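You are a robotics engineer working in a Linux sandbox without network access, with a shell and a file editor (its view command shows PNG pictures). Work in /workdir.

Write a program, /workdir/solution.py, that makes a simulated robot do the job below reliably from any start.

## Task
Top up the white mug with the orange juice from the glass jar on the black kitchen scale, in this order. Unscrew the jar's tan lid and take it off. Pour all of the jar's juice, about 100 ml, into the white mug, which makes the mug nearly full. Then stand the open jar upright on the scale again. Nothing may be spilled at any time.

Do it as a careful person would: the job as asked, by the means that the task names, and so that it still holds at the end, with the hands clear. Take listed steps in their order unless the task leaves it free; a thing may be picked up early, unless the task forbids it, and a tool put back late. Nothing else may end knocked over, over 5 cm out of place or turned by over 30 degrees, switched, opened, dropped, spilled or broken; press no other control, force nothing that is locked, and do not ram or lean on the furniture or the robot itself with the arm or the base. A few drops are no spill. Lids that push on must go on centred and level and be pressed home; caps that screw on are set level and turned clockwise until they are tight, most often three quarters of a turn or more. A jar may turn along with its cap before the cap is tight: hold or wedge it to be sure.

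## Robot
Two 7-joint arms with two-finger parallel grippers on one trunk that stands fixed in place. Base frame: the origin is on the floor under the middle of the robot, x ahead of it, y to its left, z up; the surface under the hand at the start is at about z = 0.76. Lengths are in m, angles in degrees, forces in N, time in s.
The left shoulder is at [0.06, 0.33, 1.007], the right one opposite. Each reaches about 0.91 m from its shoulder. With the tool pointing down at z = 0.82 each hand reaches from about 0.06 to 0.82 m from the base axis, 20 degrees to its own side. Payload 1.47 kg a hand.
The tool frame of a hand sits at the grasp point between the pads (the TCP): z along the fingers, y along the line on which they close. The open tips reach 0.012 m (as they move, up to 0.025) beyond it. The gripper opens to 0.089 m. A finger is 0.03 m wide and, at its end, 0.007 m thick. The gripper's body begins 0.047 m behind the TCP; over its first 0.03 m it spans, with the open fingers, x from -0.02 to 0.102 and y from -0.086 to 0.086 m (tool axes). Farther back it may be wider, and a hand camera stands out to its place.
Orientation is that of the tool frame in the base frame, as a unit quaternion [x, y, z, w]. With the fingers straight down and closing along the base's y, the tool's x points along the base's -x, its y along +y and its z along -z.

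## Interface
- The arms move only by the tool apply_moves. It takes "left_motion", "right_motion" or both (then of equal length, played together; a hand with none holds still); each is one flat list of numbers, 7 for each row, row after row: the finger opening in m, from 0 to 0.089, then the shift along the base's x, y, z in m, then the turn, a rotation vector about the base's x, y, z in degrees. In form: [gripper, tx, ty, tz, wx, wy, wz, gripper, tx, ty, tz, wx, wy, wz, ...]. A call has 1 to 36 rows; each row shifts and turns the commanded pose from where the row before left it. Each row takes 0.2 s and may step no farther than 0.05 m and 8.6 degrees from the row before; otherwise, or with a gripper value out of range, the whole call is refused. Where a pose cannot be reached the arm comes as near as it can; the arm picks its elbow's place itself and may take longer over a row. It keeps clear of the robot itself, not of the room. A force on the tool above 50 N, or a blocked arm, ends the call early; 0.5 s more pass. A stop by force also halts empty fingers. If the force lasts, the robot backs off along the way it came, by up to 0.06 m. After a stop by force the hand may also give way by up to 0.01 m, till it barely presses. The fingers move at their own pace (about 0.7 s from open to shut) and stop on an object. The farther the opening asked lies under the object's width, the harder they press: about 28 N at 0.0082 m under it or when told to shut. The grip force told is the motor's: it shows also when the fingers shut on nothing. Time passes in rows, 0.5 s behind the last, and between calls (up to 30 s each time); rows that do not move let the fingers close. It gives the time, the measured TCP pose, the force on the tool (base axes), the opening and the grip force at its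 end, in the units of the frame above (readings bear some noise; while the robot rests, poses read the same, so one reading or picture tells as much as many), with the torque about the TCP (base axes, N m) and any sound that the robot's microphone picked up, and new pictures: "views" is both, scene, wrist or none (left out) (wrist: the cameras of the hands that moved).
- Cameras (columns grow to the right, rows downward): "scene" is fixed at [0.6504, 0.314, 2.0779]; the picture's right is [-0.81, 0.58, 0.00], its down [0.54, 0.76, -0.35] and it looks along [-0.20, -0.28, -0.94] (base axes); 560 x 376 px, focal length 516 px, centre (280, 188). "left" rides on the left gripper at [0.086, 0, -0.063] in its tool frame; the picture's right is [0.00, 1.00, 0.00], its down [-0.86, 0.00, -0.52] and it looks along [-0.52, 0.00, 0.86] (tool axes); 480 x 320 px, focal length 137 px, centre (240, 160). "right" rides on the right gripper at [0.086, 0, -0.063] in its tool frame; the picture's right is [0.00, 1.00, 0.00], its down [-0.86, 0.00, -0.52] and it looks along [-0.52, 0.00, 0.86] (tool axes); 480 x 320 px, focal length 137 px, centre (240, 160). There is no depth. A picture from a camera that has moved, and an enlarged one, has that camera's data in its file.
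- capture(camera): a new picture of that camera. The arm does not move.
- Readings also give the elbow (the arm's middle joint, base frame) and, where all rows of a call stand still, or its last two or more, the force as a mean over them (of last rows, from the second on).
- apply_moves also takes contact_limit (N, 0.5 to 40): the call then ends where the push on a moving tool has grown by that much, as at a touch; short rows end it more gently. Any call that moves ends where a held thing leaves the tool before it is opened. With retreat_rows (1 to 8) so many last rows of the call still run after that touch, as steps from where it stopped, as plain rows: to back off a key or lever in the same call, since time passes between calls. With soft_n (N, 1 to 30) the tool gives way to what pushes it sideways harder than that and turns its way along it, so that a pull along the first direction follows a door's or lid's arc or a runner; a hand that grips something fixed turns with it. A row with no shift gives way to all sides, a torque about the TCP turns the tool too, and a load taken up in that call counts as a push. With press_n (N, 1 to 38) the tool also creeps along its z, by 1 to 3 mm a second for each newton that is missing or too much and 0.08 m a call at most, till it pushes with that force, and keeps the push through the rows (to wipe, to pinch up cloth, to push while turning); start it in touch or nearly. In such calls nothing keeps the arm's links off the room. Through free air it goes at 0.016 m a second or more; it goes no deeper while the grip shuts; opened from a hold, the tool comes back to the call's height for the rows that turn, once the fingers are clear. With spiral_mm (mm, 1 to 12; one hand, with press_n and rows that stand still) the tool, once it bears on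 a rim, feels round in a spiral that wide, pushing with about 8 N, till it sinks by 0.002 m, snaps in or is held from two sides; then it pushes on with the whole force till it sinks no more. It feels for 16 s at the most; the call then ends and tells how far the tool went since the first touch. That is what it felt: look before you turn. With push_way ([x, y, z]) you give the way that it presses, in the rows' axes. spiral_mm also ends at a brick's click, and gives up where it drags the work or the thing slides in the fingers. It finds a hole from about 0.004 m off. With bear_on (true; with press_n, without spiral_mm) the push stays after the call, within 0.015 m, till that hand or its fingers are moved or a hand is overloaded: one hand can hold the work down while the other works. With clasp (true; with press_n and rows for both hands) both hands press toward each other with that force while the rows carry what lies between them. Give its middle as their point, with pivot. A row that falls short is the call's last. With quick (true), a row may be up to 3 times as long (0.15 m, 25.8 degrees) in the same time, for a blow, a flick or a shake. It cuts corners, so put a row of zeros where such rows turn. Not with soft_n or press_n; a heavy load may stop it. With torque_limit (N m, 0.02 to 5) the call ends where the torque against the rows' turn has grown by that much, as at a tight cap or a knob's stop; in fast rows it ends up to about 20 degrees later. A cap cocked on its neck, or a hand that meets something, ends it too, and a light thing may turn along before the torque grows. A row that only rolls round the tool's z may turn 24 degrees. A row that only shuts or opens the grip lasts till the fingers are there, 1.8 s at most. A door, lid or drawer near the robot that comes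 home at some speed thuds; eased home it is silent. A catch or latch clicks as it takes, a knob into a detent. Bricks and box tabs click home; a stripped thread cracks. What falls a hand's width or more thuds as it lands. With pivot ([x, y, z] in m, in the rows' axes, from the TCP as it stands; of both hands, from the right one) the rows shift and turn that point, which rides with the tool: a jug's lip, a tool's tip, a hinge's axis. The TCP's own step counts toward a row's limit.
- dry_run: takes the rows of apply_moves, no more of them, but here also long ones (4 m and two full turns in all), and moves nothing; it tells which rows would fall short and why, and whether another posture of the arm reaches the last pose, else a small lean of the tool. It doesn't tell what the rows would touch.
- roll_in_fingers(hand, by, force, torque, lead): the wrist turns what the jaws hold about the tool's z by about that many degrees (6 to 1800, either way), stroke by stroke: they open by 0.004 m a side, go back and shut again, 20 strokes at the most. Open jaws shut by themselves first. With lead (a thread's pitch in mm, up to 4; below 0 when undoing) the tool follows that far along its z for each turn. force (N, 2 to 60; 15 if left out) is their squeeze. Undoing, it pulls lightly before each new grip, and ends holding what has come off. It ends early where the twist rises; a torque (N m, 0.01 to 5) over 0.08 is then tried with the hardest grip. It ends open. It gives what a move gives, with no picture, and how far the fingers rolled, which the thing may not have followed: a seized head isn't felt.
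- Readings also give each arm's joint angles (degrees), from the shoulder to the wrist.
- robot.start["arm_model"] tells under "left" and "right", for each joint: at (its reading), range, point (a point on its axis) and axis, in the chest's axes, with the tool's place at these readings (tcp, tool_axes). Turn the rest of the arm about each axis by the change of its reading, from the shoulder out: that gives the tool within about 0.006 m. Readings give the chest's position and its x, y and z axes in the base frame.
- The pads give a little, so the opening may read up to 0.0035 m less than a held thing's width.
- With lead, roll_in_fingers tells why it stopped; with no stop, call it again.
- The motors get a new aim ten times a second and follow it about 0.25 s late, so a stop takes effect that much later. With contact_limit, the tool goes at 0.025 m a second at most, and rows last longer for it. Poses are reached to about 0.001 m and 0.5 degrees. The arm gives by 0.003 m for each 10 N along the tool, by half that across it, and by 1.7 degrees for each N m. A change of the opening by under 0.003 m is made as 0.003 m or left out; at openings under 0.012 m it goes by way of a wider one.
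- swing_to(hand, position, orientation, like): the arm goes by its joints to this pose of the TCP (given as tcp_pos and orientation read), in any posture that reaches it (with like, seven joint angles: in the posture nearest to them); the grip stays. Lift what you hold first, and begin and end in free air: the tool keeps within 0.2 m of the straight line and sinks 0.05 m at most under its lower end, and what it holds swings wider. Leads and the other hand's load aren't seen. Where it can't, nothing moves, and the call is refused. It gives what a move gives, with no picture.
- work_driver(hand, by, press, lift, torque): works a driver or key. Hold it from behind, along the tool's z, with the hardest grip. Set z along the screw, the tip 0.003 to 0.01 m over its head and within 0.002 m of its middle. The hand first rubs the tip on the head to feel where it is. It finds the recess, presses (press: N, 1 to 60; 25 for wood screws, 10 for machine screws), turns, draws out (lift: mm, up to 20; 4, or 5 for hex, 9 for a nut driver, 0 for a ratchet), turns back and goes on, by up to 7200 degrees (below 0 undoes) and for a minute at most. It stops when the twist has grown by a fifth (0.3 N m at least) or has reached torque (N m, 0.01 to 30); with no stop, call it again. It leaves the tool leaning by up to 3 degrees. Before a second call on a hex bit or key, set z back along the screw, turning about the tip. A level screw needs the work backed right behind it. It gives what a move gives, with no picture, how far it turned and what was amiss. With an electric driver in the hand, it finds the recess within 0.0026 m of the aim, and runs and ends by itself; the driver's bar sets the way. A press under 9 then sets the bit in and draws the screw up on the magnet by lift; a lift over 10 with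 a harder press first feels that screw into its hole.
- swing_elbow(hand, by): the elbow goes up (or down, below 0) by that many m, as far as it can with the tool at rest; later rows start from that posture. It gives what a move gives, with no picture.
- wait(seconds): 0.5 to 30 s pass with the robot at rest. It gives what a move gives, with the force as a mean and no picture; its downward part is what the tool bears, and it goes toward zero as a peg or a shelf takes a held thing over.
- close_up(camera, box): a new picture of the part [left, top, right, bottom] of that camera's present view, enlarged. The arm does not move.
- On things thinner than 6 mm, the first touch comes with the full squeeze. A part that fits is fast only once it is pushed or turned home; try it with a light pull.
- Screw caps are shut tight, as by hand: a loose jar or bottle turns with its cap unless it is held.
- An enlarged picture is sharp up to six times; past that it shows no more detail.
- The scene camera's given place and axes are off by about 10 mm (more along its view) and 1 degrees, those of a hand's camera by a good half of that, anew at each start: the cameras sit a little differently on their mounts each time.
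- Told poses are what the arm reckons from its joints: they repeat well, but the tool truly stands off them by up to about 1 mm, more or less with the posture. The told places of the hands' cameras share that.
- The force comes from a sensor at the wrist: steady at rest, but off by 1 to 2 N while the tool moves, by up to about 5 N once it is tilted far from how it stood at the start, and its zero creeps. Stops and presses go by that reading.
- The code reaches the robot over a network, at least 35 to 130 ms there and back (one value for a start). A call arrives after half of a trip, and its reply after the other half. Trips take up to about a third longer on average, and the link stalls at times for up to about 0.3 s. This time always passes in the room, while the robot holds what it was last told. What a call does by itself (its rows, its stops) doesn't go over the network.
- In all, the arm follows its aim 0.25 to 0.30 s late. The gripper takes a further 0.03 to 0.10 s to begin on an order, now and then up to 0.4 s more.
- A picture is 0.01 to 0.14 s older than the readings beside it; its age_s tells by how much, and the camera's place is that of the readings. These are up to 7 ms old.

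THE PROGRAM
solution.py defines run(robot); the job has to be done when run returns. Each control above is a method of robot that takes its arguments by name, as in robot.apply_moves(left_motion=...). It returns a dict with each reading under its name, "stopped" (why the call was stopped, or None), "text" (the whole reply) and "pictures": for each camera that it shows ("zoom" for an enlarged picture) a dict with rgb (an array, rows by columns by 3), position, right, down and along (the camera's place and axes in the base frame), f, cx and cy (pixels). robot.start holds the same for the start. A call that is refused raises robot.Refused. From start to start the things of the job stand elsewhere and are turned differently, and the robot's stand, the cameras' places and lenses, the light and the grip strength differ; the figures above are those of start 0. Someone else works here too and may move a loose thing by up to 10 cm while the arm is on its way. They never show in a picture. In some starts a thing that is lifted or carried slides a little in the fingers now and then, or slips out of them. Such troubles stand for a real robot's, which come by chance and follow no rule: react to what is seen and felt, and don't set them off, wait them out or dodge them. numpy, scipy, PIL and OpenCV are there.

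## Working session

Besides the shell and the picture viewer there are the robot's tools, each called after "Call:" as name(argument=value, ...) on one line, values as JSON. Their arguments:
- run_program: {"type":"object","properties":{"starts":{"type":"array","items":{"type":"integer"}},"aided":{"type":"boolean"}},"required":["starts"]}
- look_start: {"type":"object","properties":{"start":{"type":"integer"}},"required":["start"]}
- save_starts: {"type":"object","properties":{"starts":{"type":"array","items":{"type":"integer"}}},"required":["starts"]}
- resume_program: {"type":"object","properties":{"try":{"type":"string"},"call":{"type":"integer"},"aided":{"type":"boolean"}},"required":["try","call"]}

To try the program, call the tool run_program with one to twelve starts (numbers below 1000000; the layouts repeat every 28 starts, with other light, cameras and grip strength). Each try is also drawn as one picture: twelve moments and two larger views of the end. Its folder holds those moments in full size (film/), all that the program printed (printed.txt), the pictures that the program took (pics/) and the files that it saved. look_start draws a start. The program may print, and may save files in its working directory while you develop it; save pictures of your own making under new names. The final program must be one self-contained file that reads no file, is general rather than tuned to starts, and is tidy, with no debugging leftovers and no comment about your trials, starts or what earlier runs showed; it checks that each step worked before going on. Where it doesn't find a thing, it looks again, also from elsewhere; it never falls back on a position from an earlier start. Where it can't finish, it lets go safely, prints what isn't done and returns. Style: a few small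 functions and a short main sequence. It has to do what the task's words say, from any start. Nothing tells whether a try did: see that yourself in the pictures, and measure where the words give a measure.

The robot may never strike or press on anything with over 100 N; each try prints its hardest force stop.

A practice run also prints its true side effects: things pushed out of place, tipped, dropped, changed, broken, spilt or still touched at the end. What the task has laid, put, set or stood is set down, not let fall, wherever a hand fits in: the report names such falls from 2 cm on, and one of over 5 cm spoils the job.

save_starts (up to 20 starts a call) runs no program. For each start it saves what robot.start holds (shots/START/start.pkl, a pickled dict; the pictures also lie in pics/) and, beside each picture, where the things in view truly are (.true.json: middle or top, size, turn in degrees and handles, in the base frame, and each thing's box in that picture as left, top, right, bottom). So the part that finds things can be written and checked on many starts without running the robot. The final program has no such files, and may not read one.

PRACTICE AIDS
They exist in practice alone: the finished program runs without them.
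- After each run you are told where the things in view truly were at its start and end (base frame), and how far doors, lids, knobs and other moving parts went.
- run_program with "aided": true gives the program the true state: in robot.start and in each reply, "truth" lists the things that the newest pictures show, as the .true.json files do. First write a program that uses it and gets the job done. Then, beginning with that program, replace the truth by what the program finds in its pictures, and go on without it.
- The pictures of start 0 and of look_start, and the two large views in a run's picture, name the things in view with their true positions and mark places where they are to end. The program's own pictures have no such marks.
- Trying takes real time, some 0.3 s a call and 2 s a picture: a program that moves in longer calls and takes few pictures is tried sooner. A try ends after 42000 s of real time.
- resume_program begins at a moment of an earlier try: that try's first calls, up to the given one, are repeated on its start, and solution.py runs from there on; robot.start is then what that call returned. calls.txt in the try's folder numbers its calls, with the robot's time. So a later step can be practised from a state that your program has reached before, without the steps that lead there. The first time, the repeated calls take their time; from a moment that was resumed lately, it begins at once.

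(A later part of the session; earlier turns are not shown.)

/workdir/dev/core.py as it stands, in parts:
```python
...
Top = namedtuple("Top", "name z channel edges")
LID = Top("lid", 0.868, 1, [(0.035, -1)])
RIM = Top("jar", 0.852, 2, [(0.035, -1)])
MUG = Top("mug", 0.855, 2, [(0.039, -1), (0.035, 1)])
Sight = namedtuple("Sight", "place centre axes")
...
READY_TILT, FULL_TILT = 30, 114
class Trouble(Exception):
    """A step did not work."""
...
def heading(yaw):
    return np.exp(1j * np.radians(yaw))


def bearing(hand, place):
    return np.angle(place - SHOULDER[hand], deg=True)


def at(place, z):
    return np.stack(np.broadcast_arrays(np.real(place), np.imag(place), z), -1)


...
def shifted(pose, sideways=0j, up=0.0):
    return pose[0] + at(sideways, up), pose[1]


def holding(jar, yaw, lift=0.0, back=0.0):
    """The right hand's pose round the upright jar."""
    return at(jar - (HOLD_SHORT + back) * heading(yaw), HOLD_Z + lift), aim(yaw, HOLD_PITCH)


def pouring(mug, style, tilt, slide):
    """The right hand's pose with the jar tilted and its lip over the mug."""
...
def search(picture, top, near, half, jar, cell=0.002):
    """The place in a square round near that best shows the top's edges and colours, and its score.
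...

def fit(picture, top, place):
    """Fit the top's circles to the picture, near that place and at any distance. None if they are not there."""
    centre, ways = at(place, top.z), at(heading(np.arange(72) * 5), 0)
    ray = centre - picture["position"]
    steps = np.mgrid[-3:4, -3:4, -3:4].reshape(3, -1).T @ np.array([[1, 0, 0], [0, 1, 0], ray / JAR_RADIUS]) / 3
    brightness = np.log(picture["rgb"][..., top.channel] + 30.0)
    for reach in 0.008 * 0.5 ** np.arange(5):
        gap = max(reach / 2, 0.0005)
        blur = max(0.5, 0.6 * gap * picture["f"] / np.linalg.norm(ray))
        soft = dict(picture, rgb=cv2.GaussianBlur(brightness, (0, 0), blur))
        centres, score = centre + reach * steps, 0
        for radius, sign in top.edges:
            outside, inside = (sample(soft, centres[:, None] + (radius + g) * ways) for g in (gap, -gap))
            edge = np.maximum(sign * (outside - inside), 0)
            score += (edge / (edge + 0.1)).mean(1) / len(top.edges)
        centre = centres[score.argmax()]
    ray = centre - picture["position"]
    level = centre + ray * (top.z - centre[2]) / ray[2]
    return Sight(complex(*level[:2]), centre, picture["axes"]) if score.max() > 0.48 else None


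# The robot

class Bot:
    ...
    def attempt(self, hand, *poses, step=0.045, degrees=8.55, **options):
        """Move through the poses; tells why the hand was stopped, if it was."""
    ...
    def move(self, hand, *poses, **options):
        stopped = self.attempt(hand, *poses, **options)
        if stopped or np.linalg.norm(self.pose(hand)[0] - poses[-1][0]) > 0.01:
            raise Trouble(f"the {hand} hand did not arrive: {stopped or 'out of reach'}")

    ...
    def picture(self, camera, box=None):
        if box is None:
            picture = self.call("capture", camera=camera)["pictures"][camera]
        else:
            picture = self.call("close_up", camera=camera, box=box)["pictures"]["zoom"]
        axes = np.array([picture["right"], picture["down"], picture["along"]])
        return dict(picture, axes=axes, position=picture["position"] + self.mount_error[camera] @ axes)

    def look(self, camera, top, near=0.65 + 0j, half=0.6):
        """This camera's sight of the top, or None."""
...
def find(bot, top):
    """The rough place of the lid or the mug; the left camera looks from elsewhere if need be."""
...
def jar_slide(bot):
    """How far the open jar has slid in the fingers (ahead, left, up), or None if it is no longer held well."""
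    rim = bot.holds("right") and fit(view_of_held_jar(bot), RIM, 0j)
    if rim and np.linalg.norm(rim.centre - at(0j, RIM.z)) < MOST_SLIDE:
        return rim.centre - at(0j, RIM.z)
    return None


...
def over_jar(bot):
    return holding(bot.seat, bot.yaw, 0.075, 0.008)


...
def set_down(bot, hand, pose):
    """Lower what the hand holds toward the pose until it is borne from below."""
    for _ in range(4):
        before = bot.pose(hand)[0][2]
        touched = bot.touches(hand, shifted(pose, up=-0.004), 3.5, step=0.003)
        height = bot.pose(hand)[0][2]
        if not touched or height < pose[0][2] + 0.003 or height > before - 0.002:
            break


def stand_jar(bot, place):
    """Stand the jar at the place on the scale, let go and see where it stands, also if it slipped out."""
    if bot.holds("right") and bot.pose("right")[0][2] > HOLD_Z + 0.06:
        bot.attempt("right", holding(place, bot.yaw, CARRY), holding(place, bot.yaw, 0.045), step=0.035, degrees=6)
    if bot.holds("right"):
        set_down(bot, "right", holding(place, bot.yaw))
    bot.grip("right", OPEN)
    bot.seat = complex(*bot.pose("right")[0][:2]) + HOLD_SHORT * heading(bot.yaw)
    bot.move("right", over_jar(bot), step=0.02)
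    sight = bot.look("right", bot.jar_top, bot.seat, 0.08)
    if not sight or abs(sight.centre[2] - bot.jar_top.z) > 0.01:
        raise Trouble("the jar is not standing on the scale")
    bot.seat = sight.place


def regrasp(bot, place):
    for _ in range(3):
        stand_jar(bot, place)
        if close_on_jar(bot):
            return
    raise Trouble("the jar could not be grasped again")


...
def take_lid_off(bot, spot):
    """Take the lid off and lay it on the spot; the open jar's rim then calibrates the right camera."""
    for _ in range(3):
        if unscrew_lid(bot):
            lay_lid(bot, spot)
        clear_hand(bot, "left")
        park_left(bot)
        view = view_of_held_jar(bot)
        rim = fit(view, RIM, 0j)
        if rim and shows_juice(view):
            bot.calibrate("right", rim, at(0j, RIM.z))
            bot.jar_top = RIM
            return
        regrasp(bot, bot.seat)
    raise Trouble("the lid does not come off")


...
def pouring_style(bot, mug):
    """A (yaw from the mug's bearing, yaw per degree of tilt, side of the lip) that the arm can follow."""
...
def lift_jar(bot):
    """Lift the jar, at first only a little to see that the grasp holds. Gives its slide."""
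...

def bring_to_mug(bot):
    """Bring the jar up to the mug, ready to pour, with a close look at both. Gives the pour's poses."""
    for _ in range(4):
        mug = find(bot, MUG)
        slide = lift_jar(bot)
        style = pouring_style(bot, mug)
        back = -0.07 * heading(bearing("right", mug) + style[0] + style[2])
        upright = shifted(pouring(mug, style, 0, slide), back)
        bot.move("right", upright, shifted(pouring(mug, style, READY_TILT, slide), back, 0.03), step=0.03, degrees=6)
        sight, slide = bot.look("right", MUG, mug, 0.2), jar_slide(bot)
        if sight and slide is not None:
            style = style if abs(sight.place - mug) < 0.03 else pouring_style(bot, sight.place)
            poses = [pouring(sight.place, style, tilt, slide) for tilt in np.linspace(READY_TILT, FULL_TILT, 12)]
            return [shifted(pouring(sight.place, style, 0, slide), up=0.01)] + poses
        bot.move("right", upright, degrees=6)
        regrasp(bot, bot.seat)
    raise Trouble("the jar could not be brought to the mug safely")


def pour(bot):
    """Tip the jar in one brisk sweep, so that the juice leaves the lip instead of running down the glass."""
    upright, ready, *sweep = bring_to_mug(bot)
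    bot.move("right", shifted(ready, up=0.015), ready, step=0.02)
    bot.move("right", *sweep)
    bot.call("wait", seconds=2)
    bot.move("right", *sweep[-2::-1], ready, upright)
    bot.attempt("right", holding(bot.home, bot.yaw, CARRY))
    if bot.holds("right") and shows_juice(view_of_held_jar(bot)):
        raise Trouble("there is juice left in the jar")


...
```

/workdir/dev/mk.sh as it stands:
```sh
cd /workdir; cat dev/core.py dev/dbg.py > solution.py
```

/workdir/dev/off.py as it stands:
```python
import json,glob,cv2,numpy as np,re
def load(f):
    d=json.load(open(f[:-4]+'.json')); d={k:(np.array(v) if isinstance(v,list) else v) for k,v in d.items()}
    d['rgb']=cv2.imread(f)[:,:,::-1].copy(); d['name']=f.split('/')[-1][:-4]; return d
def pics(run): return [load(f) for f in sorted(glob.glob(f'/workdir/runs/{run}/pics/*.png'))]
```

View /workdir/dev/z.png

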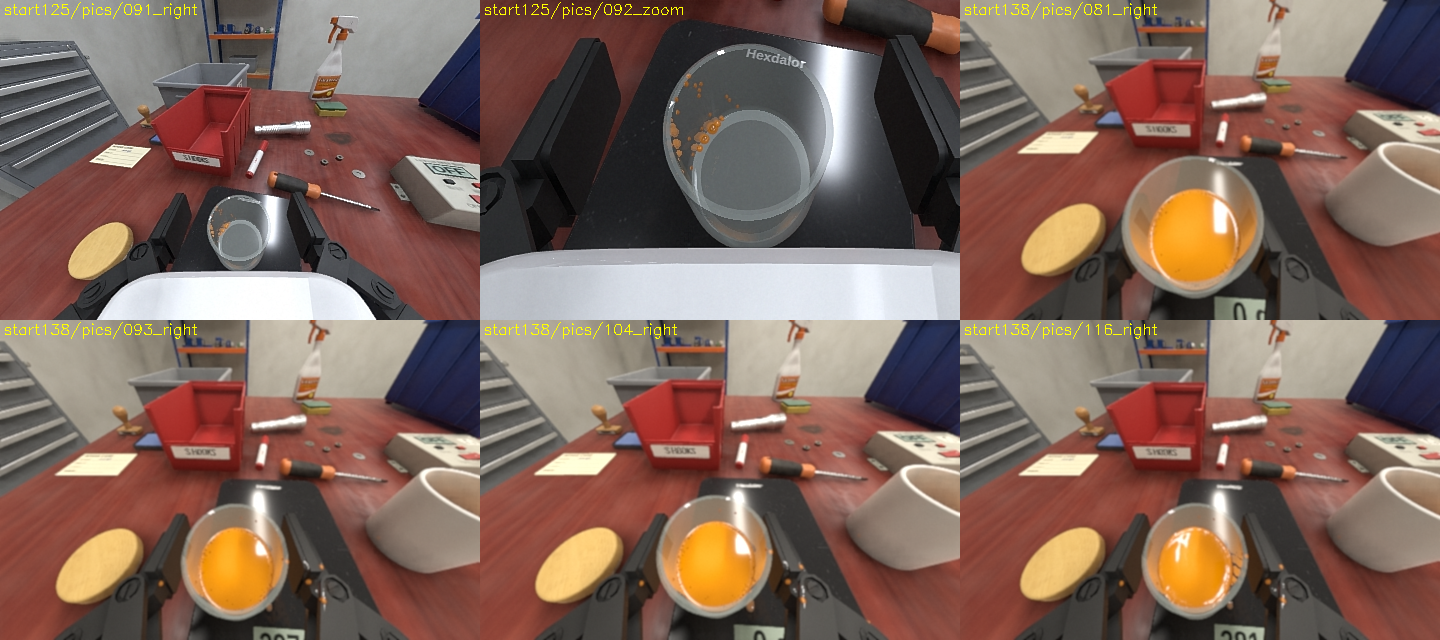

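```bash
cd /workdir/dev && cat > f4.py <<'E'
import sys,glob,re,numpy as np
import core
from core import *
from off import pics,load
src=open('core.py').read()
exec(src[src.index('def fit('):src.index('# The robot')].replace('return Sight(complex(*level[:2]), centre, picture["axes"]) if score.max() > 0.48 else None','return centre,score.max()').replace('def fit','def fit2'))
def prep(p): return dict(p,axes=np.array([p['right'],p['down'],p['along']]))
A=Top('jar',.852,2,[(.035,-1)]); B=Top('jar',.852,2,[(.035,-1),(.032,1)]); C=Top('jar',.852,2,[(.035,-1),(.0315,1)]);D=Top('jar',.852,2,[(.035,-1),(.0325,1)])
np.set_printoptions(precision=1,suppress=True)
for d in sorted(glob.glob('../runs/031*')):
    t=open(d+'/log.txt').read(); ms=re.findall(r'search jar (\S+) (\S+) score (\S+)',t)
    f=sorted(glob.glob(d+'/pics/*_zoom.png'))[-2]; p=prep(load(f)); pl=complex(float(ms[-1][0]),float(ms[-1][1]))
    o=[]
    for T in (A,B,C,D):
        c,s=fit2(p,T,pl); o.append('%.2f %s'%(s,(c-at(pl,.852))*1e3))
    print(d[-8:],ms[-1][2],' | '.join(o))
p=prep(pics('029_start20')[-1]); print(p['name'])
for T in (A,B):
    pl,s=search(p,T,.678+.2j,.08,None); c,s2=fit2(p,T,pl); print('tipped',s,s2,(c-at(pl,.852))*1e3)
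E
python f4.py
```

```text
start106 0.67 0.69 [-0.8 -3.5  0. ] | 0.65 [-0.8 -3.5  0. ] | 0.64 [-1.3 -3.6  1.4] | 0.62 [-0.5 -3.4 -1.4]
start112 0.59 0.49 [-1.1 -3.3  0.7] | 0.65 [ 1.1 -0.9 -4.7] | 0.64 [ 0.8 -1.  -3.4] | 0.61 [ 1.5 -0.7 -6.1]
start117 0.62 0.64 [ 5.2 -2.8  3.4] | 0.60 [ 5.6 -2.5  2. ] | 0.61 [ 5.1 -2.7  3.4] | 0.56 [ 6.1 -2.2  0.7]
start121 0.65 0.63 [ 3.9 -0.6 -3.4] | 0.59 [ 4.  -0.  -4.1] | 0.59 [ 3.5 -0.3 -2.7] | 0.56 [ 4.6  0.2 -6.1]
start125 0.57 0.35 [-2.2 -7.1 22.3] | 0.63 [  6.1   2.8 -13.5] | 0.61 [  5.7   2.7 -12.2] | 0.61 [  6.6   3.1 -14.9]
start130 0.66 0.67 [  4.5  -7.9 -12.2] | 0.62 [  4.6  -7.8 -12.9] | 0.62 [  4.1  -7.9 -11.6] | 0.57 [  5.2  -7.9 -14.9]
start134 0.63 0.60 [ 7.  -0.4 -3.4] | 0.58 [ 7.5 -0.2 -4.8] | 0.57 [ 6.8 -0.5 -2.7] | 0.55 [ 7.8  0.1 -6.1]
start138 0.63 0.66 [-8.4  2.9  2.7] | 0.66 [-8.3  2.9  2. ] | 0.67 [-8.4  2.9  3.4] | 0.62 [-8.2  3.   1.4]
075_right
tipped 0.34880658270126647 0.35530013 [  3.2   3.3 -15.5]
tipped 0.3886816852342577 0.19916394 [-1.9  8.7 15.5]
```

```bash
cd /workdir/dev && cat > f5.py <<'E'
exec(open('f4.py').read().split("for d in sorted")[0])
for d in sorted(glob.glob('../runs/031*')+glob.glob('../runs/027*')):
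    P=[prep(p) for p in pics(d.split('/')[-1]) if p['name'].endswith('right')][2:]
    P=[p for p in P if int(p['name'][:3])>55][:4]
    p0=P[0]; a=p0['along']; yaw=np.exp(1j*np.arctan2(a[1],a[0])); pl=complex(*p0['position'][:2])+0.045*yaw
    print(d[-12:])
    for T in (A,C):
        o=[]
        for p in P:
            v=dict(p,position=p0['position'],axes=p0['axes']); c,s=fit2(v,T,pl); o.append('%.2f %s'%(s,(c-at(pl,.852))*1e3))
        print('    ',' | '.join(o))
E
python f5.py
```

```text
/027_start10
     0.83 [-10.   -2.9  10.9] | 0.78 [-10.   -3.1  10.9]
     0.75 [-10.4  -3.   11.2] | 0.68 [-10.4  -3.1  11.2]
/027_start18
     0.82 [ 2.6  2.  11.8] | 0.79 [ 2.6  2.1 11.8] | 0.62 [ 2.6  2.1 11.8] | 0.64 [ 2.6  2.1 11.8]
     0.74 [ 2.4  2.1 12.1] | 0.71 [ 2.4  2.1 12.1] | 0.27 [  6.8   6.8 -20.9] | 0.30 [  9.9   4.3 -22.6]
/027_start20
     0.81 [-3.6  0.9  8.8] | 0.77 [-3.6  0.9  8.8] | 0.60 [-3.7  0.8  8.5] | 0.60 [-3.7  0.8  8.5]
     0.73 [-3.7  0.9  8.8] | 0.66 [-3.9  0.9  9.1] | 0.59 [-3.7  0.9  8.8] | 0.60 [-3.7  0.9  8.8]
/027_start23
     0.81 [ 1.1  7.5 -3.3] | 0.79 [ 1.3  7.6 -3.6]
     0.72 [ 0.9  7.3 -2.9] | 0.68 [ 0.9  7.5 -2.9]
/027_start27
     0.83 [-4.8 -1.7  3.5] | 0.78 [-4.8 -1.7  3.5] | 0.72 [-5.  -1.7  3.5] | 0.72 [-5.  -1.7  3.5]
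     0.75 [-5.  -1.8  3.9] | 0.67 [-5.  -1.8  3.9] | 0.66 [-5.  -1.8  3.9] | 0.66 [-5.  -1.8  3.9]
s/027_start3
     0.83 [ 5.1 -0.3  1.6] | 0.79 [ 5.1 -0.3  1.6] | 0.64 [ 5.  -0.4  1.6] | 0.66 [ 5.2 -0.4  1.3]
     0.75 [ 4.9 -0.2  1.9] | 0.69 [ 4.9 -0.3  1.9] | 0.63 [ 4.8 -0.3  1.9] | 0.62 [ 4.9 -0.3  1.9]
/027_start59
     0.81 [ 0.5 -4.4 -1.6] | 0.37 [ -2.4   0.1 -18.3] | 0.75 [ 2.6 -3.6 -2.2] | 0.60 [ 3.4 -3.7 -3.5]
     0.73 [ 0.4 -4.4 -1.6] | 0.24 [-15.6   8.9  12.8] | 0.64 [ 2.2 -3.7 -1.9] | 0.59 [ 3.2 -3.6 -3.2]
s/027_start9
     0.78 [ 5.4 -6.1 -6.7] | 0.74 [ 5.4 -5.9 -6.7] | 0.63 [ 5.6 -6.  -7.1] | 0.63 [ 5.7 -6.3 -7.4]
     0.70 [ 5.4 -6.1 -6.7] | 0.64 [ 5.2 -6.1 -6.7] | 0.59 [ 5.4 -6.1 -6.7] | 0.59 [ 5.4 -6.1 -6.7]
031_start106
     0.84 [-1.  -2.9  0.3] | 0.79 [-1.  -2.9  0.3] | 0.69 [-1.2 -3.   0.3] | 0.69 [-1.2 -3.   0.3]
     0.75 [-1.1 -2.9  0.6] | 0.67 [-1.1 -3.1  0.6] | 0.65 [-1.3 -2.9  0.6] | 0.65 [-1.3 -2.9  0.6]
031_start112
     0.80 [ 0.2  0.2 -3.6] | 0.78 [ 0.2  0.2 -3.2] | 0.64 [ 0.   0.2 -3.6] | 0.64 [ 0.   0.2 -3.6]
     0.72 [ 0.2  0.2 -3.2] | 0.68 [-0.   0.2 -2.9] | 0.62 [-0.2  0.1 -3.2] | 0.62 [ 0.   0.1 -3.2]
031_start117
     0.79 [ 6.5 -2.6  2.6] | 0.76 [ 6.5 -2.6  2.6] | 0.65 [ 6.5 -2.5  2.3] | 0.64 [ 6.7 -2.5  2.3]
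     0.70 [ 6.7 -2.6  2.6] | 0.65 [ 6.5 -2.6  2.6] | 0.61 [ 6.5 -2.6  2.6] | 0.61 [ 6.5 -2.4  2.6]
031_start121
     0.82 [ 3.9 -0.8 -5.4] | 0.77 [ 3.9 -0.6 -5.7] | 0.66 [ 3.9 -0.9 -5.7] | 0.67 [ 4.1 -0.9 -5.7]
     0.73 [ 3.7 -0.8 -5.1] | 0.67 [ 3.7 -0.6 -5.1] | 0.63 [ 3.9 -0.8 -5.4] | 0.62 [ 3.9 -0.8 -5.4]
031_start125
     0.81 [  6.2   3.4 -13. ] | 0.78 [  6.    3.4 -13. ] | 0.67 [  2.4   2.4 -18.4] | 0.67 [  2.4   2.2 -18.4]
     0.71 [  6.    3.3 -12.7] | 0.67 [  5.8   3.2 -12.7] | 0.36 [  1.1  -1.1 -13.3] | 0.36 [  1.1  -1.1 -13.3]
031_start130
     0.75 [  3.9  -7.6 -12.1] | 0.75 [  3.7  -7.7 -12.4] | 0.58 [  3.9  -8.  -12.7] | 0.59 [  3.7  -7.7 -12.4]
     0.68 [  3.9  -7.5 -12.4] | 0.64 [  3.9  -7.5 -12.4] | 0.56 [  3.6  -7.7 -12.4] | 0.57 [  3.7  -7.7 -12.4]
031_start134
     0.78 [ 6.5 -0.4 -3.5] | 0.74 [ 6.5 -0.4 -3.5] | 0.61 [ 6.4 -0.7 -3.8] | 0.62 [ 6.7 -0.5 -4.2]
     0.68 [ 6.3 -0.4 -3.5] | 0.63 [ 6.1 -0.5 -3.2] | 0.60 [ 6.5 -0.4 -3.8] | 0.61 [ 6.5 -0.5 -3.8]
031_start138
     0.79 [-8.7  2.9  2.6] | 0.77 [-8.6  2.9  2.9] | 0.25 [ -1.5   4.4 -12.6] | 0.23 [ 3.4 11.4 -8.8]
     0.71 [-8.7  3.1  2.6] | 0.70 [-8.8  3.1  2.9] | 0.19 [ -1.5   4.7 -12.6] | 0.24 [-9.8  3.3  0.6]
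```

```bash
cd /workdir && python - <<'E'
s=open('dev/core.py').read()
def rep(a,b):
    global s
    assert s.count(a)==1,(s.count(a),a)
    s=s.replace(a,b)
rep('''RIM = Top("jar", 0.852, 2, [(0.035, -1)])
''','''RIM = Top("rim", 0.852, 2, [(0.035, -1)])
OPEN_JAR = Top("open jar", RIM.z, 2, [(0.035, -1), (0.0315, 1)])
''')
rep('bot.jar_top = RIM','bot.jar_top = OPEN_JAR')
rep('''    bot.move("right", over_jar(bot), step=0.02)
    sight = bot.look("right", bot.jar_top, bot.seat, 0.08)
    if not sight or abs(sight.centre[2] - bot.jar_top.z) > 0.01:
        raise Trouble("the jar is not standing on the scale")
    bot.seat = sight.place
''','''    for viewpoint in (over_jar(bot), holding(bot.seat, bot.yaw, 0.09, 0.06)):
        bot.move("right", viewpoint, step=0.02)
        sight = bot.look("right", bot.jar_top, bot.seat, 0.08)
        if sight and abs(sight.centre[2] - bot.jar_top.z) < 0.01:
            bot.seat = sight.place
            return
    raise Trouble("the jar is not standing on the scale")
''')
rep('''    for _ in range(4):
        bot.attempt("right", holding(bot.seat, bot.yaw, 0.03), step=0.008)''','''    for _ in range(10):
        bot.attempt("right", holding(bot.seat, bot.yaw, 0.03), step=0.008)''')
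i=s.index('def bring_to_mug('); j=s.index('def pour(')
s=s[:i]+'''def bring_to_mug(bot):
    """Bring the jar up to the mug, ready to pour, with a close look at both. Gives the pour's poses."""
    mug, slide = find(bot, MUG), lift_jar(bot)
    for _ in range(6):
        style = pouring_style(bot, mug)
        back = -0.07 * heading(bearing("right", mug) + style[0] + style[2])
        upright = shifted(pouring(mug, style, 0, slide), back)
        bot.move("right", upright, shifted(pouring(mug, style, READY_TILT, slide), back, 0.03), step=0.03, degrees=6)
        sight, slide = bot.look("right", MUG, mug, 0.2), jar_slide(bot)
        if not sight or slide is None:
            bot.move("right", upright, degrees=6)
            regrasp(bot, bot.seat)
            mug, slide = find(bot, MUG), lift_jar(bot)
        elif abs(sight.place - mug) > 0.025:
            mug = sight.place
        else:
            poses = [pouring(sight.place, style, tilt, slide) for tilt in np.linspace(READY_TILT, FULL_TILT, 12)]
            return [shifted(pouring(sight.place, style, 0, slide), up=0.01)] + poses
    raise Trouble("the jar could not be brought to the mug safely")


'''+s[j:]
open('dev/core.py','w').write(s)
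E
bash dev/mk.sh
```

```text
(no output)
```

Call:
run_program(starts=[201,202,207,208,210,211,212,213,215,217,220,221])

```text
start 201: the program ran to its end; ended at 146 s after 78 calls; force stops 0; side effects: none; picture: runs/032_start201/film.png
truly, at the start (base frame, m): frosted glass jar middle [0.728, 0.2, 0.815], turned -90.0 degrees; mug middle [0.725, -0.043, 0.807], turned 79.0 degrees; kitchen scale pan top [0.728, 0.2, 0.778], turned -90.0 degrees
truly, at the end (base frame, m): frosted glass jar middle [0.729, 0.201, 0.815], turned -89.0 degrees; mug middle [0.725, -0.043, 0.807], turned 79.0 degrees; kitchen scale pan top [0.728, 0.2, 0.778], turned -90.0 degrees; kitchen scale tare button middle [0.624, 0.145, 0.779], slid to -0.0 (shut 0.0, open 0.002); kitchen scale middle [0.71, 0.2, 0.769], turned -90.0 degrees; lid middle [0.678, 0.394, 0.773], turned -172.0 degrees; cross screwdriver middle [0.85, 0.07, 0.775], turned -96.0 degrees; marker pen middle [0.93, 0.2, 0.769], turned -10.0 degrees; steel nut middle [0.95, 0.04, 0.764], turned -59.0 degrees; hook bin middle [0.97, 0.325, 0.822], turned -90.0 degrees; steel washer middle [0.93, -0.03, 0.761], turned -33.0 degrees; test box switch middle [0.859, -0.15, 0.812], turned to -12.0 degrees (shut -12.0, open 12.0); steel washer middle [0.985, 0.07, 0.761], turned -81.0 degrees
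truly, parts that move: kitchen scale tare button slides from 0 (shut) to 2 (open) mm: -0 at the start, -0 to -0 on the way, -0 at the end; test box switch turns from -12 (shut) to 12 (open) degrees: -12 at the start, -12 to -12 on the way, -12 at the end; black test button slides from 0 (shut) to 2 (open) mm: -0 at the start, -0 to -0 on the way, -0 at the end; red reset button slides from 0 (shut) to 2 (open) mm: -0 at the start, -0 to -0 on the way, -0 at the end; front test outlet slides from 0 (shut) to 0 (open) mm: -0 at the start, -0 to -0 on the way, -0 at the end; rear test outlet slides from 0 (shut) to 0 (open) mm: -0 at the start, -0 to -0 on the way, -0 at the end
jar 0.7274 0.1998; heard snap at 58.8
slide [0, 0, 1]; slide [0, 0, -1];

start 202: the program ran to its end; ended at 161 s after 87 calls; force stops 0; side effects: none; picture: runs/032_start202/film.png
truly, at the start (base frame, m): frosted glass jar middle [0.778, 0.1, 0.815], turned -90.0 degrees; mug middle [0.783, -0.285, 0.807], turned -126.0 degrees; kitchen scale pan top [0.778, 0.1, 0.778], turned -90.0 degrees
truly, at the end (base frame, m): frosted glass jar middle [0.78, 0.1, 0.815], turned -93.0 degrees; mug middle [0.783, -0.285, 0.807], turned -126.0 degrees; kitchen scale pan top [0.778, 0.1, 0.778], turned -90.0 degrees; kitchen scale tare button middle [0.674, 0.045, 0.779], slid to -0.0 (shut 0.0, open 0.002); kitchen scale middle [0.76, 0.1, 0.769], turned -90.0 degrees; lid middle [0.728, 0.295, 0.773], turned -172.0 degrees; cross screwdriver middle [0.9, -0.03, 0.775], turned -96.0 degrees; marker pen middle [0.98, 0.1, 0.769], turned -10.0 degrees; hook bin middle [1.02, 0.225, 0.822], turned -90.0 degrees; steel nut middle [1.0, -0.06, 0.764], turned -59.0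 degrees; steel washer middle [0.98, -0.13, 0.761], turned -33.0 degrees; steel washer middle [1.035, -0.03, 0.761], turned -81.0 degrees
truly, parts that move: kitchen scale tare button slides from 0 (shut) to 2 (open) mm: -0 at the start, -0 to -0 on the way, -0 at the end; test box switch turns from -12 (shut) to 12 (open) degrees: -12 at the start, -12 to -12 on the way, -12 at the end; black test button slides from 0 (shut) to 2 (open) mm: -0 at the start, -0 to -0 on the way, -0 at the end; front test outlet slides from 0 (shut) to 0 (open) mm: -0 at the start, -0 to -0 on the way, -0 at the end; red reset button slides from 0 (shut) to 2 (open) mm: -0 at the start, -0 to -0 on the way, -0 at the end; rear test outlet slides from 0 (shut) to 0 (open) mm: -0 at the start, -0 to -0 on the way, -0 at the end
jar 0.7784 0.1007; REGRASP; slide [0, 0, 1]; slide [0, 0, 1];

start 207: the program ran to its end; ended at 147 s after 77 calls; force stops 0; side effects: none; picture: runs/032_start207/film.png
truly, at the start (base frame, m): frosted glass jar middle [0.578, 0.25, 0.815], turned -90.0 degrees; mug middle [0.458, -0.03, 0.807], turned 148.0 degrees; kitchen scale pan top [0.578, 0.25, 0.778], turned -90.0 degrees; kitchen scale tare button middle [0.474, 0.195, 0.779], slid to -0.0 (shut 0.0, open 0.002); lid middle [0.578, 0.25, 0.855], turned -90.0 degrees
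truly, at the end (base frame, m): frosted glass jar middle [0.577, 0.25, 0.815], turned -89.0 degrees; mug middle [0.458, -0.03, 0.807], turned 148.0 degrees; kitchen scale pan top [0.578, 0.25, 0.778], turned -90.0 degrees; kitchen scale tare button middle [0.474, 0.195, 0.779], slid to -0.0 (shut 0.0, open 0.002); kitchen scale middle [0.56, 0.25, 0.769], turned -90.0 degrees; cross screwdriver middle [0.7, 0.12, 0.775], turned -96.0 degrees; lid middle [0.529, 0.445, 0.773], turned -170.0 degrees; marker pen middle [0.78, 0.25, 0.769], turned -10.0 degrees; steel nut middle [0.8, 0.09, 0.764], turned -59.0 degrees; steel washer middle [0.78, 0.02, 0.761], turned -33.0 degrees; test box switch middle [0.709, -0.1, 0.812], turned to -12.0 degrees (shut -12.0, open 12.0); black test button middle [0.74, -0.078, 0.812], slid to -0.0 (shut 0.0, open 0.002); hook bin middle [0.82, 0.375, 0.822], turned -90.0 degrees; steel washer middle [0.835, 0.12, 0.761], turned -81.0 degrees; steel nut middle [0.825, 0.05, 0.764], turned -33.0 degrees
truly, parts that move: kitchen scale tare button slides from 0 (shut) to 2 (open) mm: -0 at the start, -0 to -0 on the way, -0 at the end; test box switch turns from -12 (shut) to 12 (open) degrees: -12 at the start, -12 to -12 on the way, -12 at the end; black test button slides from 0 (shut) to 2 (open) mm: -0 at the start, -0 to -0 on the way, -0 at the end; red reset button slides from 0 (shut) to 2 (open) mm: -0 at the start, -0 to -0 on the way, -0 at the end; front test outlet slides from 0 (shut) to 0 (open) mm: -0 at the start, -0 to -0 on the way, -0 at the end; rear test outlet slides from 0 (shut) to 0 (open) mm: -0 at the start, -0 to -0 on the way, -0 at the end
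jar 0.5786 0.2498; slide [0, 0, 0]; slide [0, 0, -1];

start 208: the program ran to its end; ended at 144 s after 76 calls; force stops 0; side effects: none; picture: runs/032_start208/film.png
truly, at the start (base frame, m): frosted glass jar middle [0.628, 0.15, 0.815], turned -90.0 degrees; mug middle [0.548, -0.182, 0.807], turned -46.0 degrees; kitchen scale pan top [0.628, 0.15, 0.778], turned -90.0 degrees; lid middle [0.628, 0.15, 0.855], turned -90.0 degrees; kitchen scale tare button middle [0.524, 0.095, 0.779], slid to -0.0 (shut 0.0, open 0.002)
truly, at the end (base frame, m): frosted glass jar middle [0.628, 0.152, 0.815], turned -87.0 degrees; mug middle [0.548, -0.182, 0.807], turned -46.0 degrees; kitchen scale pan top [0.628, 0.15, 0.778], turned -90.0 degrees; kitchen scale tare button middle [0.524, 0.095, 0.779], slid to -0.0 (shut 0.0, open 0.002); kitchen scale middle [0.61, 0.15, 0.769], turned -90.0 degrees; lid middle [0.586, 0.322, 0.773], turned -167.0 degrees; cross screwdriver middle [0.75, 0.02, 0.775], turned -96.0 degrees; marker pen middle [0.83, 0.15, 0.769], turned -10.0 degrees; steel nut middle [0.85, -0.01, 0.764], turned -59.0 degrees; hook bin middle [0.87, 0.275, 0.822], turned -90.0 degrees; steel washer middle [0.83, -0.08, 0.761], turned -33.0 degrees; test box switch middle [0.759, -0.2, 0.812], turned to -12.0 degrees (shut -12.0, open 12.0); steel washer middle [0.885, 0.02, 0.761], turned -81.0 degrees; black test button middle [0.79, -0.178, 0.812], slid to -0.0 (shut 0.0, open 0.002)
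truly, parts that move: kitchen scale tare button slides from 0 (shut) to 2 (open) mm: -0 at the start, -0 to -0 on the way, -0 at the end; test box switch turns from -12 (shut) to 12 (open) degrees: -12 at the start, -12 to -12 on the way, -12 at the end; black test button slides from 0 (shut) to 2 (open) mm: -0 at the start, -0 to -0 on the way, -0 at the end; red reset button slides from 0 (shut) to 2 (open) mm: -0 at the start, -0 to -0 on the way, -0 at the end; front test outlet slides from 0 (shut) to 0 (open) mm: -0 at the start, -0 to -0 on the way, -0 at the end; rear test outlet slides from 0 (shut) to 0 (open) mm: -0 at the start, -0 to -0 on the way, -0 at the end
jar 0.6281 0.1502; The lid slipped out of the fingers.
slide [0, 0, 0]; slide [0, 0, 0];

start 210: the program ran to its end; ended at 142 s after 78 calls; force stops 0; side effects: none; picture: runs/032_start210/film.png
truly, at the start (base frame, m): frosted glass jar middle [0.678, 0.15, 0.815], turned -90.0 degrees; mug middle [0.613, -0.116, 0.807], turned 48.0 degrees; kitchen scale pan top [0.678, 0.15, 0.778], turned -90.0 degrees; lid middle [0.678, 0.15, 0.855], turned -90.0 degrees
truly, at the end (base frame, m): frosted glass jar middle [0.681, 0.152, 0.815], turned -90.0 degrees; mug middle [0.613, -0.116, 0.807], turned 48.0 degrees; kitchen scale pan top [0.678, 0.15, 0.778], turned -90.0 degrees; kitchen scale tare button middle [0.574, 0.095, 0.779], slid to -0.0 (shut 0.0, open 0.002); kitchen scale middle [0.66, 0.15, 0.769], turned -90.0 degrees; cross screwdriver middle [0.8, 0.02, 0.775], turned -96.0 degrees; lid middle [0.625, 0.372, 0.773], turned -168.0 degrees; marker pen middle [0.88, 0.15, 0.769], turned -10.0 degrees; steel nut middle [0.9, -0.01, 0.764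], turned -59.0 degrees; hook bin middle [0.92, 0.275, 0.822], turned -90.0 degrees; steel washer middle [0.88, -0.08, 0.761], turned -33.0 degrees; steel washer middle [0.935, 0.02, 0.761], turned -81.0 degrees; test box switch middle [0.809, -0.2, 0.812], turned to -12.0 degrees (shut -12.0, open 12.0); black test button middle [0.84, -0.178, 0.812], slid to -0.0 (shut 0.0, open 0.002)
truly, parts that move: kitchen scale tare button slides from 0 (shut) to 2 (open) mm: -0 at the start, -0 to -0 on the way, -0 at the end; black test button slides from 0 (shut) to 2 (open) mm: -0 at the start, -0 to -0 on the way, -0 at the end; test box switch turns from -12 (shut) to 12 (open) degrees: -12 at the start, -12 to -12 on the way, -12 at the end; front test outlet slides from 0 (shut) to 0 (open) mm: -0 at the start, -0 to -0 on the way, -0 at the end; red reset button slides from 0 (shut) to 2 (open) mm: -0 at the start, -0 to -0 on the way, -0 at the end; rear test outlet slides from 0 (shut) to 0 (open) mm: -0 at the start, -0 to -0 on the way, -0 at the end
jar 0.6778 0.1505; slide [0, 0, 0]; slide [-2, 0, -7];

start 211: the program ran to its end; ended at 147 s after 78 calls; force stops 0; side effects: none; picture: runs/032_start211/film.png
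truly, at the start (base frame, m): frosted glass jar middle [0.678, 0.15, 0.815], turned -90.0 degrees; mug middle [0.634, -0.202, 0.807], turned -140.0 degrees; kitchen scale pan top [0.678, 0.15, 0.778], turned -90.0 degrees; kitchen scale tare button middle [0.574, 0.095, 0.779], slid to -0.0 (shut 0.0, open 0.002); lid middle [0.678, 0.15, 0.855], turned -90.0 degrees
truly, at the end (base frame, m): frosted glass jar middle [0.682, 0.152, 0.815], turned -92.0 degrees; mug middle [0.634, -0.202, 0.807], turned -140.0 degrees; kitchen scale pan top [0.678, 0.15, 0.778], turned -90.0 degrees; kitchen scale tare button middle [0.574, 0.095, 0.779], slid to -0.0 (shut 0.0, open 0.002); kitchen scale middle [0.66, 0.15, 0.769], turned -90.0 degrees; lid middle [0.628, 0.346, 0.773], turned -171.0 degrees; cross screwdriver middle [0.8, 0.02, 0.775], turned -96.0 degrees; marker pen middle [0.88, 0.15, 0.769], turned -10.0 degrees; steel nut middle [0.9, -0.01, 0.764], turned -59.0 degrees; hook bin middle [0.92, 0.275, 0.822], turned -90.0 degrees; steel washer middle [0.88, -0.08, 0.761], turned -33.0 degrees; steel washer middle [0.935, 0.02, 0.761], turned -81.0 degrees; test box switch middle [0.809, -0.2, 0.812], turned to -12.0 degrees (shut -12.0, open 12.0); black test button middle [0.84, -0.178, 0.812], slid to -0.0 (shut 0.0, open 0.002)
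truly, parts that move: kitchen scale tare button slides from 0 (shut) to 2 (open) mm: -0 at the start, -0 to -0 on the way, -0 at the end; test box switch turns from -12 (shut) to 12 (open) degrees: -12 at the start, -12 to -12 on the way, -12 at the end; black test button slides from 0 (shut) to 2 (open) mm: -0 at the start, -0 to -0 on the way, -0 at the end; front test outlet slides from 0 (shut) to 0 (open) mm: -0 at the start, -0 to -0 on the way, -0 at the end; red reset button slides from 0 (shut) to 2 (open) mm: -0 at the start, -0 to -0 on the way, -0 at the end; rear test outlet slides from 0 (shut) to 0 (open) mm: -0 at the start, -0 to -0 on the way, -0 at the end
jar 0.6784 0.1506; slide [-1, 0, -2]; slide [-3, 0, -8];

start 212: the program ran to its end; ended at 148 s after 77 calls; force stops 0; side effects: none; picture: runs/032_start212/film.png
truly, at the start (base frame, m): frosted glass jar middle [0.678, 0.1, 0.815], turned -90.0 degrees; mug middle [0.668, -0.106, 0.807], turned 7.0 degrees; kitchen scale pan top [0.678, 0.1, 0.778], turned -90.0 degrees; lid middle [0.678, 0.1, 0.855], turned -90.0 degrees; kitchen scale tare button middle [0.574, 0.045, 0.779], slid to -0.0 (shut 0.0, open 0.002)
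truly, at the end (base frame, m): frosted glass jar middle [0.678, 0.102, 0.815], turned -90.0 degrees; mug middle [0.668, -0.106, 0.807], turned 7.0 degrees; kitchen scale pan top [0.678, 0.1, 0.778], turned -90.0 degrees; kitchen scale tare button middle [0.574, 0.045, 0.779], slid to -0.0 (shut 0.0, open 0.002); kitchen scale middle [0.66, 0.1, 0.769], turned -90.0 degrees; lid middle [0.63, 0.296, 0.773], turned -171.0 degrees; cross screwdriver middle [0.8, -0.03, 0.775], turned -96.0 degrees; marker pen middle [0.88, 0.1, 0.769], turned -10.0 degrees; steel nut middle [0.9, -0.06, 0.764], turned -59.0 degrees; hook bin middle [0.92, 0.225, 0.822], turned -90.0 degrees; steel washer middle [0.88, -0.13, 0.761], turned -33.0 degrees; steel washer middle [0.935, -0.03, 0.761], turned -81.0 degrees
truly, parts that move: kitchen scale tare button slides from 0 (shut) to 2 (open) mm: -0 at the start, -0 to -0 on the way, -0 at the end; black test button slides from 0 (shut) to 2 (open) mm: -0 at the start, -0 to -0 on the way, -0 at the end; test box switch turns from -12 (shut) to 12 (open) degrees: -12 at the start, -12 to -12 on the way, -12 at the end; red reset button slides from 0 (shut) to 2 (open) mm: -0 at the start, -0 to -0 on the way, -0 at the end; front test outlet slides from 0 (shut) to 0 (open) mm: -0 at the start, -0 to -0 on the way, -0 at the end; rear test outlet slides from 0 (shut) to 0 (open) mm: -0 at the start, -0 to -0 on the way, -0 at the end
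jar 0.6784 0.1003; slide [0, 0, 0]; slide [0, 0, 0];

start 213: the program ran to its end; ended at 144 s after 79 calls; force stops 0; side effects: none; picture: runs/032_start213/film.png
truly, at the start (base frame, m): frosted glass jar middle [0.678, 0.15, 0.815], turned -90.0 degrees; mug middle [0.681, -0.128, 0.807], turned -67.0 degrees; kitchen scale pan top [0.678, 0.15, 0.778], turned -90.0 degrees; kitchen scale tare button middle [0.574, 0.095, 0.779], slid to -0.0 (shut 0.0, open 0.002)
truly, at the end (base frame, m): frosted glass jar middle [0.678, 0.15, 0.815], turned -90.0 degrees; mug middle [0.681, -0.128, 0.807], turned -67.0 degrees; kitchen scale pan top [0.678, 0.15, 0.778], turned -90.0 degrees; kitchen scale tare button middle [0.574, 0.095, 0.779], slid to -0.0 (shut 0.0, open 0.002); kitchen scale middle [0.66, 0.15, 0.769], turned -90.0 degrees; lid middle [0.628, 0.345, 0.773], turned -169.0 degrees; cross screwdriver middle [0.8, 0.02, 0.775], turned -96.0 degrees; marker pen middle [0.88, 0.15, 0.769], turned -10.0 degrees; steel nut middle [0.9, -0.01, 0.764], turned -59.0 degrees; hook bin middle [0.92, 0.275, 0.822], turned -90.0 degrees; steel washer middle [0.88, -0.08, 0.761], turned -33.0 degrees; test box switch middle [0.809, -0.2, 0.812], turned to -12.0 degrees (shut -12.0, open 12.0); steel washer middle [0.935, 0.02, 0.761], turned -81.0 degrees; black test button middle [0.84, -0.178, 0.812], slid to -0.0 (shut 0.0, open 0.002)
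truly, parts that move: kitchen scale tare button slides from 0 (shut) to 2 (open) mm: -0 at the start, -0 to -0 on the way, -0 at the end; test box switch turns from -12 (shut) to 12 (open) degrees: -12 at the start, -12 to -12 on the way, -12 at the end; black test button slides from 0 (shut) to 2 (open) mm: -0 at the start, -0 to -0 on the way, -0 at the end; red reset button slides from 0 (shut) to 2 (open) mm: -0 at the start, -0 to -0 on the way, -0 at the end; front test outlet slides from 0 (shut) to 0 (open) mm: -0 at the start, -0 to -0 on the way, -0 at the end; rear test outlet slides from 0 (shut) to 0 (open) mm: -0 at the start, -0 to -0 on the way, -0 at the end
jar 0.6779 0.1498; slide [0, 0, 0]; slide [0, 0, -1];

start 215: the program ran to its end; ended at 144 s after 77 calls; force stops 0; side effects: none; picture: runs/032_start215/film.png
truly, at the start (base frame, m): frosted glass jar middle [0.628, 0.15, 0.815], turned -90.0 degrees; mug middle [0.599, -0.152, 0.807], turned 43.0 degrees; kitchen scale pan top [0.628, 0.15, 0.778], turned -90.0 degrees; lid middle [0.628, 0.15, 0.855], turned -90.0 degrees; kitchen scale tare button middle [0.524, 0.095, 0.779], slid to -0.0 (shut 0.0, open 0.002); kitchen scale middle [0.61, 0.15, 0.769], turned -90.0 degrees
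truly, at the end (base frame, m): frosted glass jar middle [0.628, 0.148, 0.815], turned -87.0 degrees; mug middle [0.599, -0.152, 0.807], turned 43.0 degrees; kitchen scale pan top [0.628, 0.15, 0.778], turned -90.0 degrees; kitchen scale tare button middle [0.524, 0.095, 0.779], slid to -0.0 (shut 0.0, open 0.002); kitchen scale middle [0.61, 0.15, 0.769], turned -90.0 degrees; lid middle [0.576, 0.345, 0.773], turned -171.0 degrees; cross screwdriver middle [0.75, 0.02, 0.775], turned -96.0 degrees; marker pen middle [0.83, 0.15, 0.769], turned -10.0 degrees; steel nut middle [0.85, -0.01, 0.764], turned -59.0 degrees; hook bin middle [0.87, 0.275, 0.822], turned -90.0 degrees; steel washer middle [0.83, -0.08, 0.761], turned -33.0 degrees; test box switch middle [0.759, -0.2, 0.812], turned to -12.0 degrees (shut -12.0, open 12.0); black test button middle [0.79, -0.178, 0.812], slid to -0.0 (shut 0.0, open 0.002); steel washer middle [0.885, 0.02, 0.761], turned -81.0 degrees
truly, parts that move: kitchen scale tare button slides from 0 (shut) to 2 (open) mm: -0 at the start, -0 to -0 on the way, -0 at the end; black test button slides from 0 (shut) to 2 (open) mm: -0 at the start, -0 to -0 on the way, -0 at the end; test box switch turns from -12 (shut) to 12 (open) degrees: -12 at the start, -12 to -12 on the way, -12 at the end; red reset button slides from 0 (shut) to 2 (open) mm: -0 at the start, -0 to -0 on the way, -0 at the end; front test outlet slides from 0 (shut) to 0 (open) mm: -0 at the start, -0 to -0 on the way, -0 at the end; rear test outlet slides from 0 (shut) to 0 (open) mm: -0 at the start, -0 to -0 on the way, -0 at the end
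jar 0.6277 0.1493; slide [0, 0, 0]; slide [0, 0, -1];

start 217: the program ran to its end; ended at 149 s after 77 calls; force stops 0; side effects: none; picture: runs/032_start217/film.png
truly, at the start (base frame, m): frosted glass jar middle [0.628, 0.2, 0.815], turned -90.0 degrees; mug middle [0.54, -0.08, 0.807], turned -130.0 degrees; kitchen scale pan top [0.628, 0.2, 0.778], turned -90.0 degrees; kitchen scale tare button middle [0.524, 0.145, 0.779], slid to -0.0 (shut 0.0, open 0.002); lid middle [0.628, 0.2, 0.855], turned -90.0 degrees
truly, at the end (base frame, m): frosted glass jar middle [0.627, 0.2, 0.815], turned -86.0 degrees; mug middle [0.54, -0.08, 0.807], turned -130.0 degrees; kitchen scale pan top [0.628, 0.2, 0.778], turned -90.0 degrees; kitchen scale tare button middle [0.524, 0.145, 0.779], slid to -0.0 (shut 0.0, open 0.002); kitchen scale middle [0.61, 0.2, 0.769], turned -90.0 degrees; lid middle [0.578, 0.395, 0.773], turned -169.0 degrees; cross screwdriver middle [0.75, 0.07, 0.775], turned -96.0 degrees; marker pen middle [0.83, 0.2, 0.769], turned -10.0 degrees; steel nut middle [0.85, 0.04, 0.764], turned -59.0 degrees; hook bin middle [0.87, 0.325, 0.822], turned -90.0 degrees; steel washer middle [0.83, -0.03, 0.761], turned -33.0 degrees; test box switch middle [0.759, -0.15, 0.812], turned to -12.0 degrees (shut -12.0, open 12.0); black test button middle [0.79, -0.128, 0.812], slid to -0.0 (shut 0.0, open 0.002); steel washer middle [0.885, 0.07, 0.761], turned -81.0 degrees
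truly, parts that move: kitchen scale tare button slides from 0 (shut) to 2 (open) mm: -0 at the start, -0 to -0 on the way, -0 at the end; black test button slides from 0 (shut) to 2 (open) mm: -0 at the start, -0 to -0 on the way, -0 at the end; test box switch turns from -12 (shut) to 12 (open) degrees: -12 at the start, -12 to -12 on the way, -12 at the end; red reset button slides from 0 (shut) to 2 (open) mm: -0 at the start, -0 to -0 on the way, -0 at the end; front test outlet slides from 0 (shut) to 0 (open) mm: -0 at the start, -0 to -0 on the way, -0 at the end; rear test outlet slides from 0 (shut) to 0 (open) mm: -0 at the start, -0 to -0 on the way, -0 at the end
jar 0.6290 0.2007; slide [0, 0, 0]; slide [0, 0, 0];

start 220: the program ran to its end; ended at 157 s after 87 calls; force stops 0; side effects: none; picture: runs/032_start220/film.png
truly, at the start (base frame, m): frosted glass jar middle [0.728, 0.15, 0.815], turned -90.0 degrees; mug middle [0.675, -0.156, 0.807], turned 76.0 degrees; kitchen scale pan top [0.728, 0.15, 0.778], turned -90.0 degrees
truly, at the end (base frame, m): frosted glass jar middle [0.73, 0.15, 0.815], turned -92.0 degrees; mug middle [0.675, -0.156, 0.807], turned 76.0 degrees; kitchen scale pan top [0.728, 0.15, 0.778], turned -90.0 degrees; kitchen scale tare button middle [0.624, 0.095, 0.779], slid to -0.0 (shut 0.0, open 0.002); kitchen scale middle [0.71, 0.15, 0.769], turned -90.0 degrees; lid middle [0.679, 0.345, 0.773], turned -170.0 degrees; cross screwdriver middle [0.85, 0.02, 0.775], turned -96.0 degrees; marker pen middle [0.93, 0.15, 0.769], turned -10.0 degrees; steel nut middle [0.95, -0.01, 0.764], turned -59.0 degrees; hook bin middle [0.97, 0.275, 0.822], turned -90.0 degrees; steel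 washer middle [0.93, -0.08, 0.761], turned -33.0 degrees; steel washer middle [0.985, 0.02, 0.761], turned -81.0 degrees; test box switch middle [0.859, -0.2, 0.812], turned to -12.0 degrees (shut -12.0, open 12.0)
truly, parts that move: kitchen scale tare button slides from 0 (shut) to 2 (open) mm: -0 at the start, -0 to -0 on the way, -0 at the end; test box switch turns from -12 (shut) to 12 (open) degrees: -12 at the start, -12 to -12 on the way, -12 at the end; black test button slides from 0 (shut) to 2 (open) mm: -0 at the start, -0 to -0 on the way, -0 at the end; red reset button slides from 0 (shut) to 2 (open) mm: -0 at the start, -0 to -0 on the way, -0 at the end; front test outlet slides from 0 (shut) to 0 (open) mm: -0 at the start, -0 to -0 on the way, -0 at the end; rear test outlet slides from 0 (shut) to 0 (open) mm: -0 at the start, -0 to -0 on the way, -0 at the end
jar 0.7286 0.1498; REGRASP; slide [0, 0, 0]; slide [0, 0, 0];

start 221: the program ran to its end; ended at 144 s after 78 calls; force stops 0; side effects: none; picture: runs/032_start221/film.png
truly, at the start (base frame, m): frosted glass jar middle [0.678, 0.15, 0.815], turned -90.0 degrees; mug middle [0.597, -0.091, 0.807], turned 64.0 degrees; kitchen scale pan top [0.678, 0.15, 0.778], turned -90.0 degrees; kitchen scale tare button middle [0.574, 0.095, 0.779], slid to -0.0 (shut 0.0, open 0.002)
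truly, at the end (base frame, m): frosted glass jar middle [0.68, 0.151, 0.815], turned -90.0 degrees; mug middle [0.597, -0.091, 0.807], turned 64.0 degrees; kitchen scale pan top [0.678, 0.15, 0.778], turned -90.0 degrees; kitchen scale tare button middle [0.574, 0.095, 0.779], slid to -0.0 (shut 0.0, open 0.002); kitchen scale middle [0.66, 0.15, 0.769], turned -90.0 degrees; lid middle [0.628, 0.345, 0.773], turned -171.0 degrees; cross screwdriver middle [0.8, 0.02, 0.775], turned -96.0 degrees; marker pen middle [0.88, 0.15, 0.769], turned -10.0 degrees; steel nut middle [0.9, -0.01, 0.764], turned -59.0 degrees; hook bin middle [0.92, 0.275, 0.822], turned -90.0 degrees; steel washer middle [0.88, -0.08, 0.761], turned -33.0 degrees; test box switch middle [0.809, -0.2, 0.812], turned to -12.0 degrees (shut -12.0, open 12.0); steel washer middle [0.935, 0.02, 0.761], turned -81.0 degrees; black test button middle [0.84, -0.178, 0.812], slid to -0.0 (shut 0.0, open 0.002)
truly, parts that move: kitchen scale tare button slides from 0 (shut) to 2 (open) mm: -0 at the start, -0 to -0 on the way, -0 at the end; test box switch turns from -12 (shut) to 12 (open) degrees: -12 at the start, -12 to -12 on the way, -12 at the end; black test button slides from 0 (shut) to 2 (open) mm: -0 at the start, -0 to -0 on the way, -0 at the end; red reset button slides from 0 (shut) to 2 (open) mm: -0 at the start, -0 to -0 on the way, -0 at the end; front test outlet slides from 0 (shut) to 0 (open) mm: -0 at the start, -0 to -0 on the way, -0 at the end; rear test outlet slides from 0 (shut) to 0 (open) mm: -0 at the start, -0 to -0 on the way, -0 at the end
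jar 0.6762 0.1495; slide [0, 0, 0]; slide [-1, 0, -3];
```

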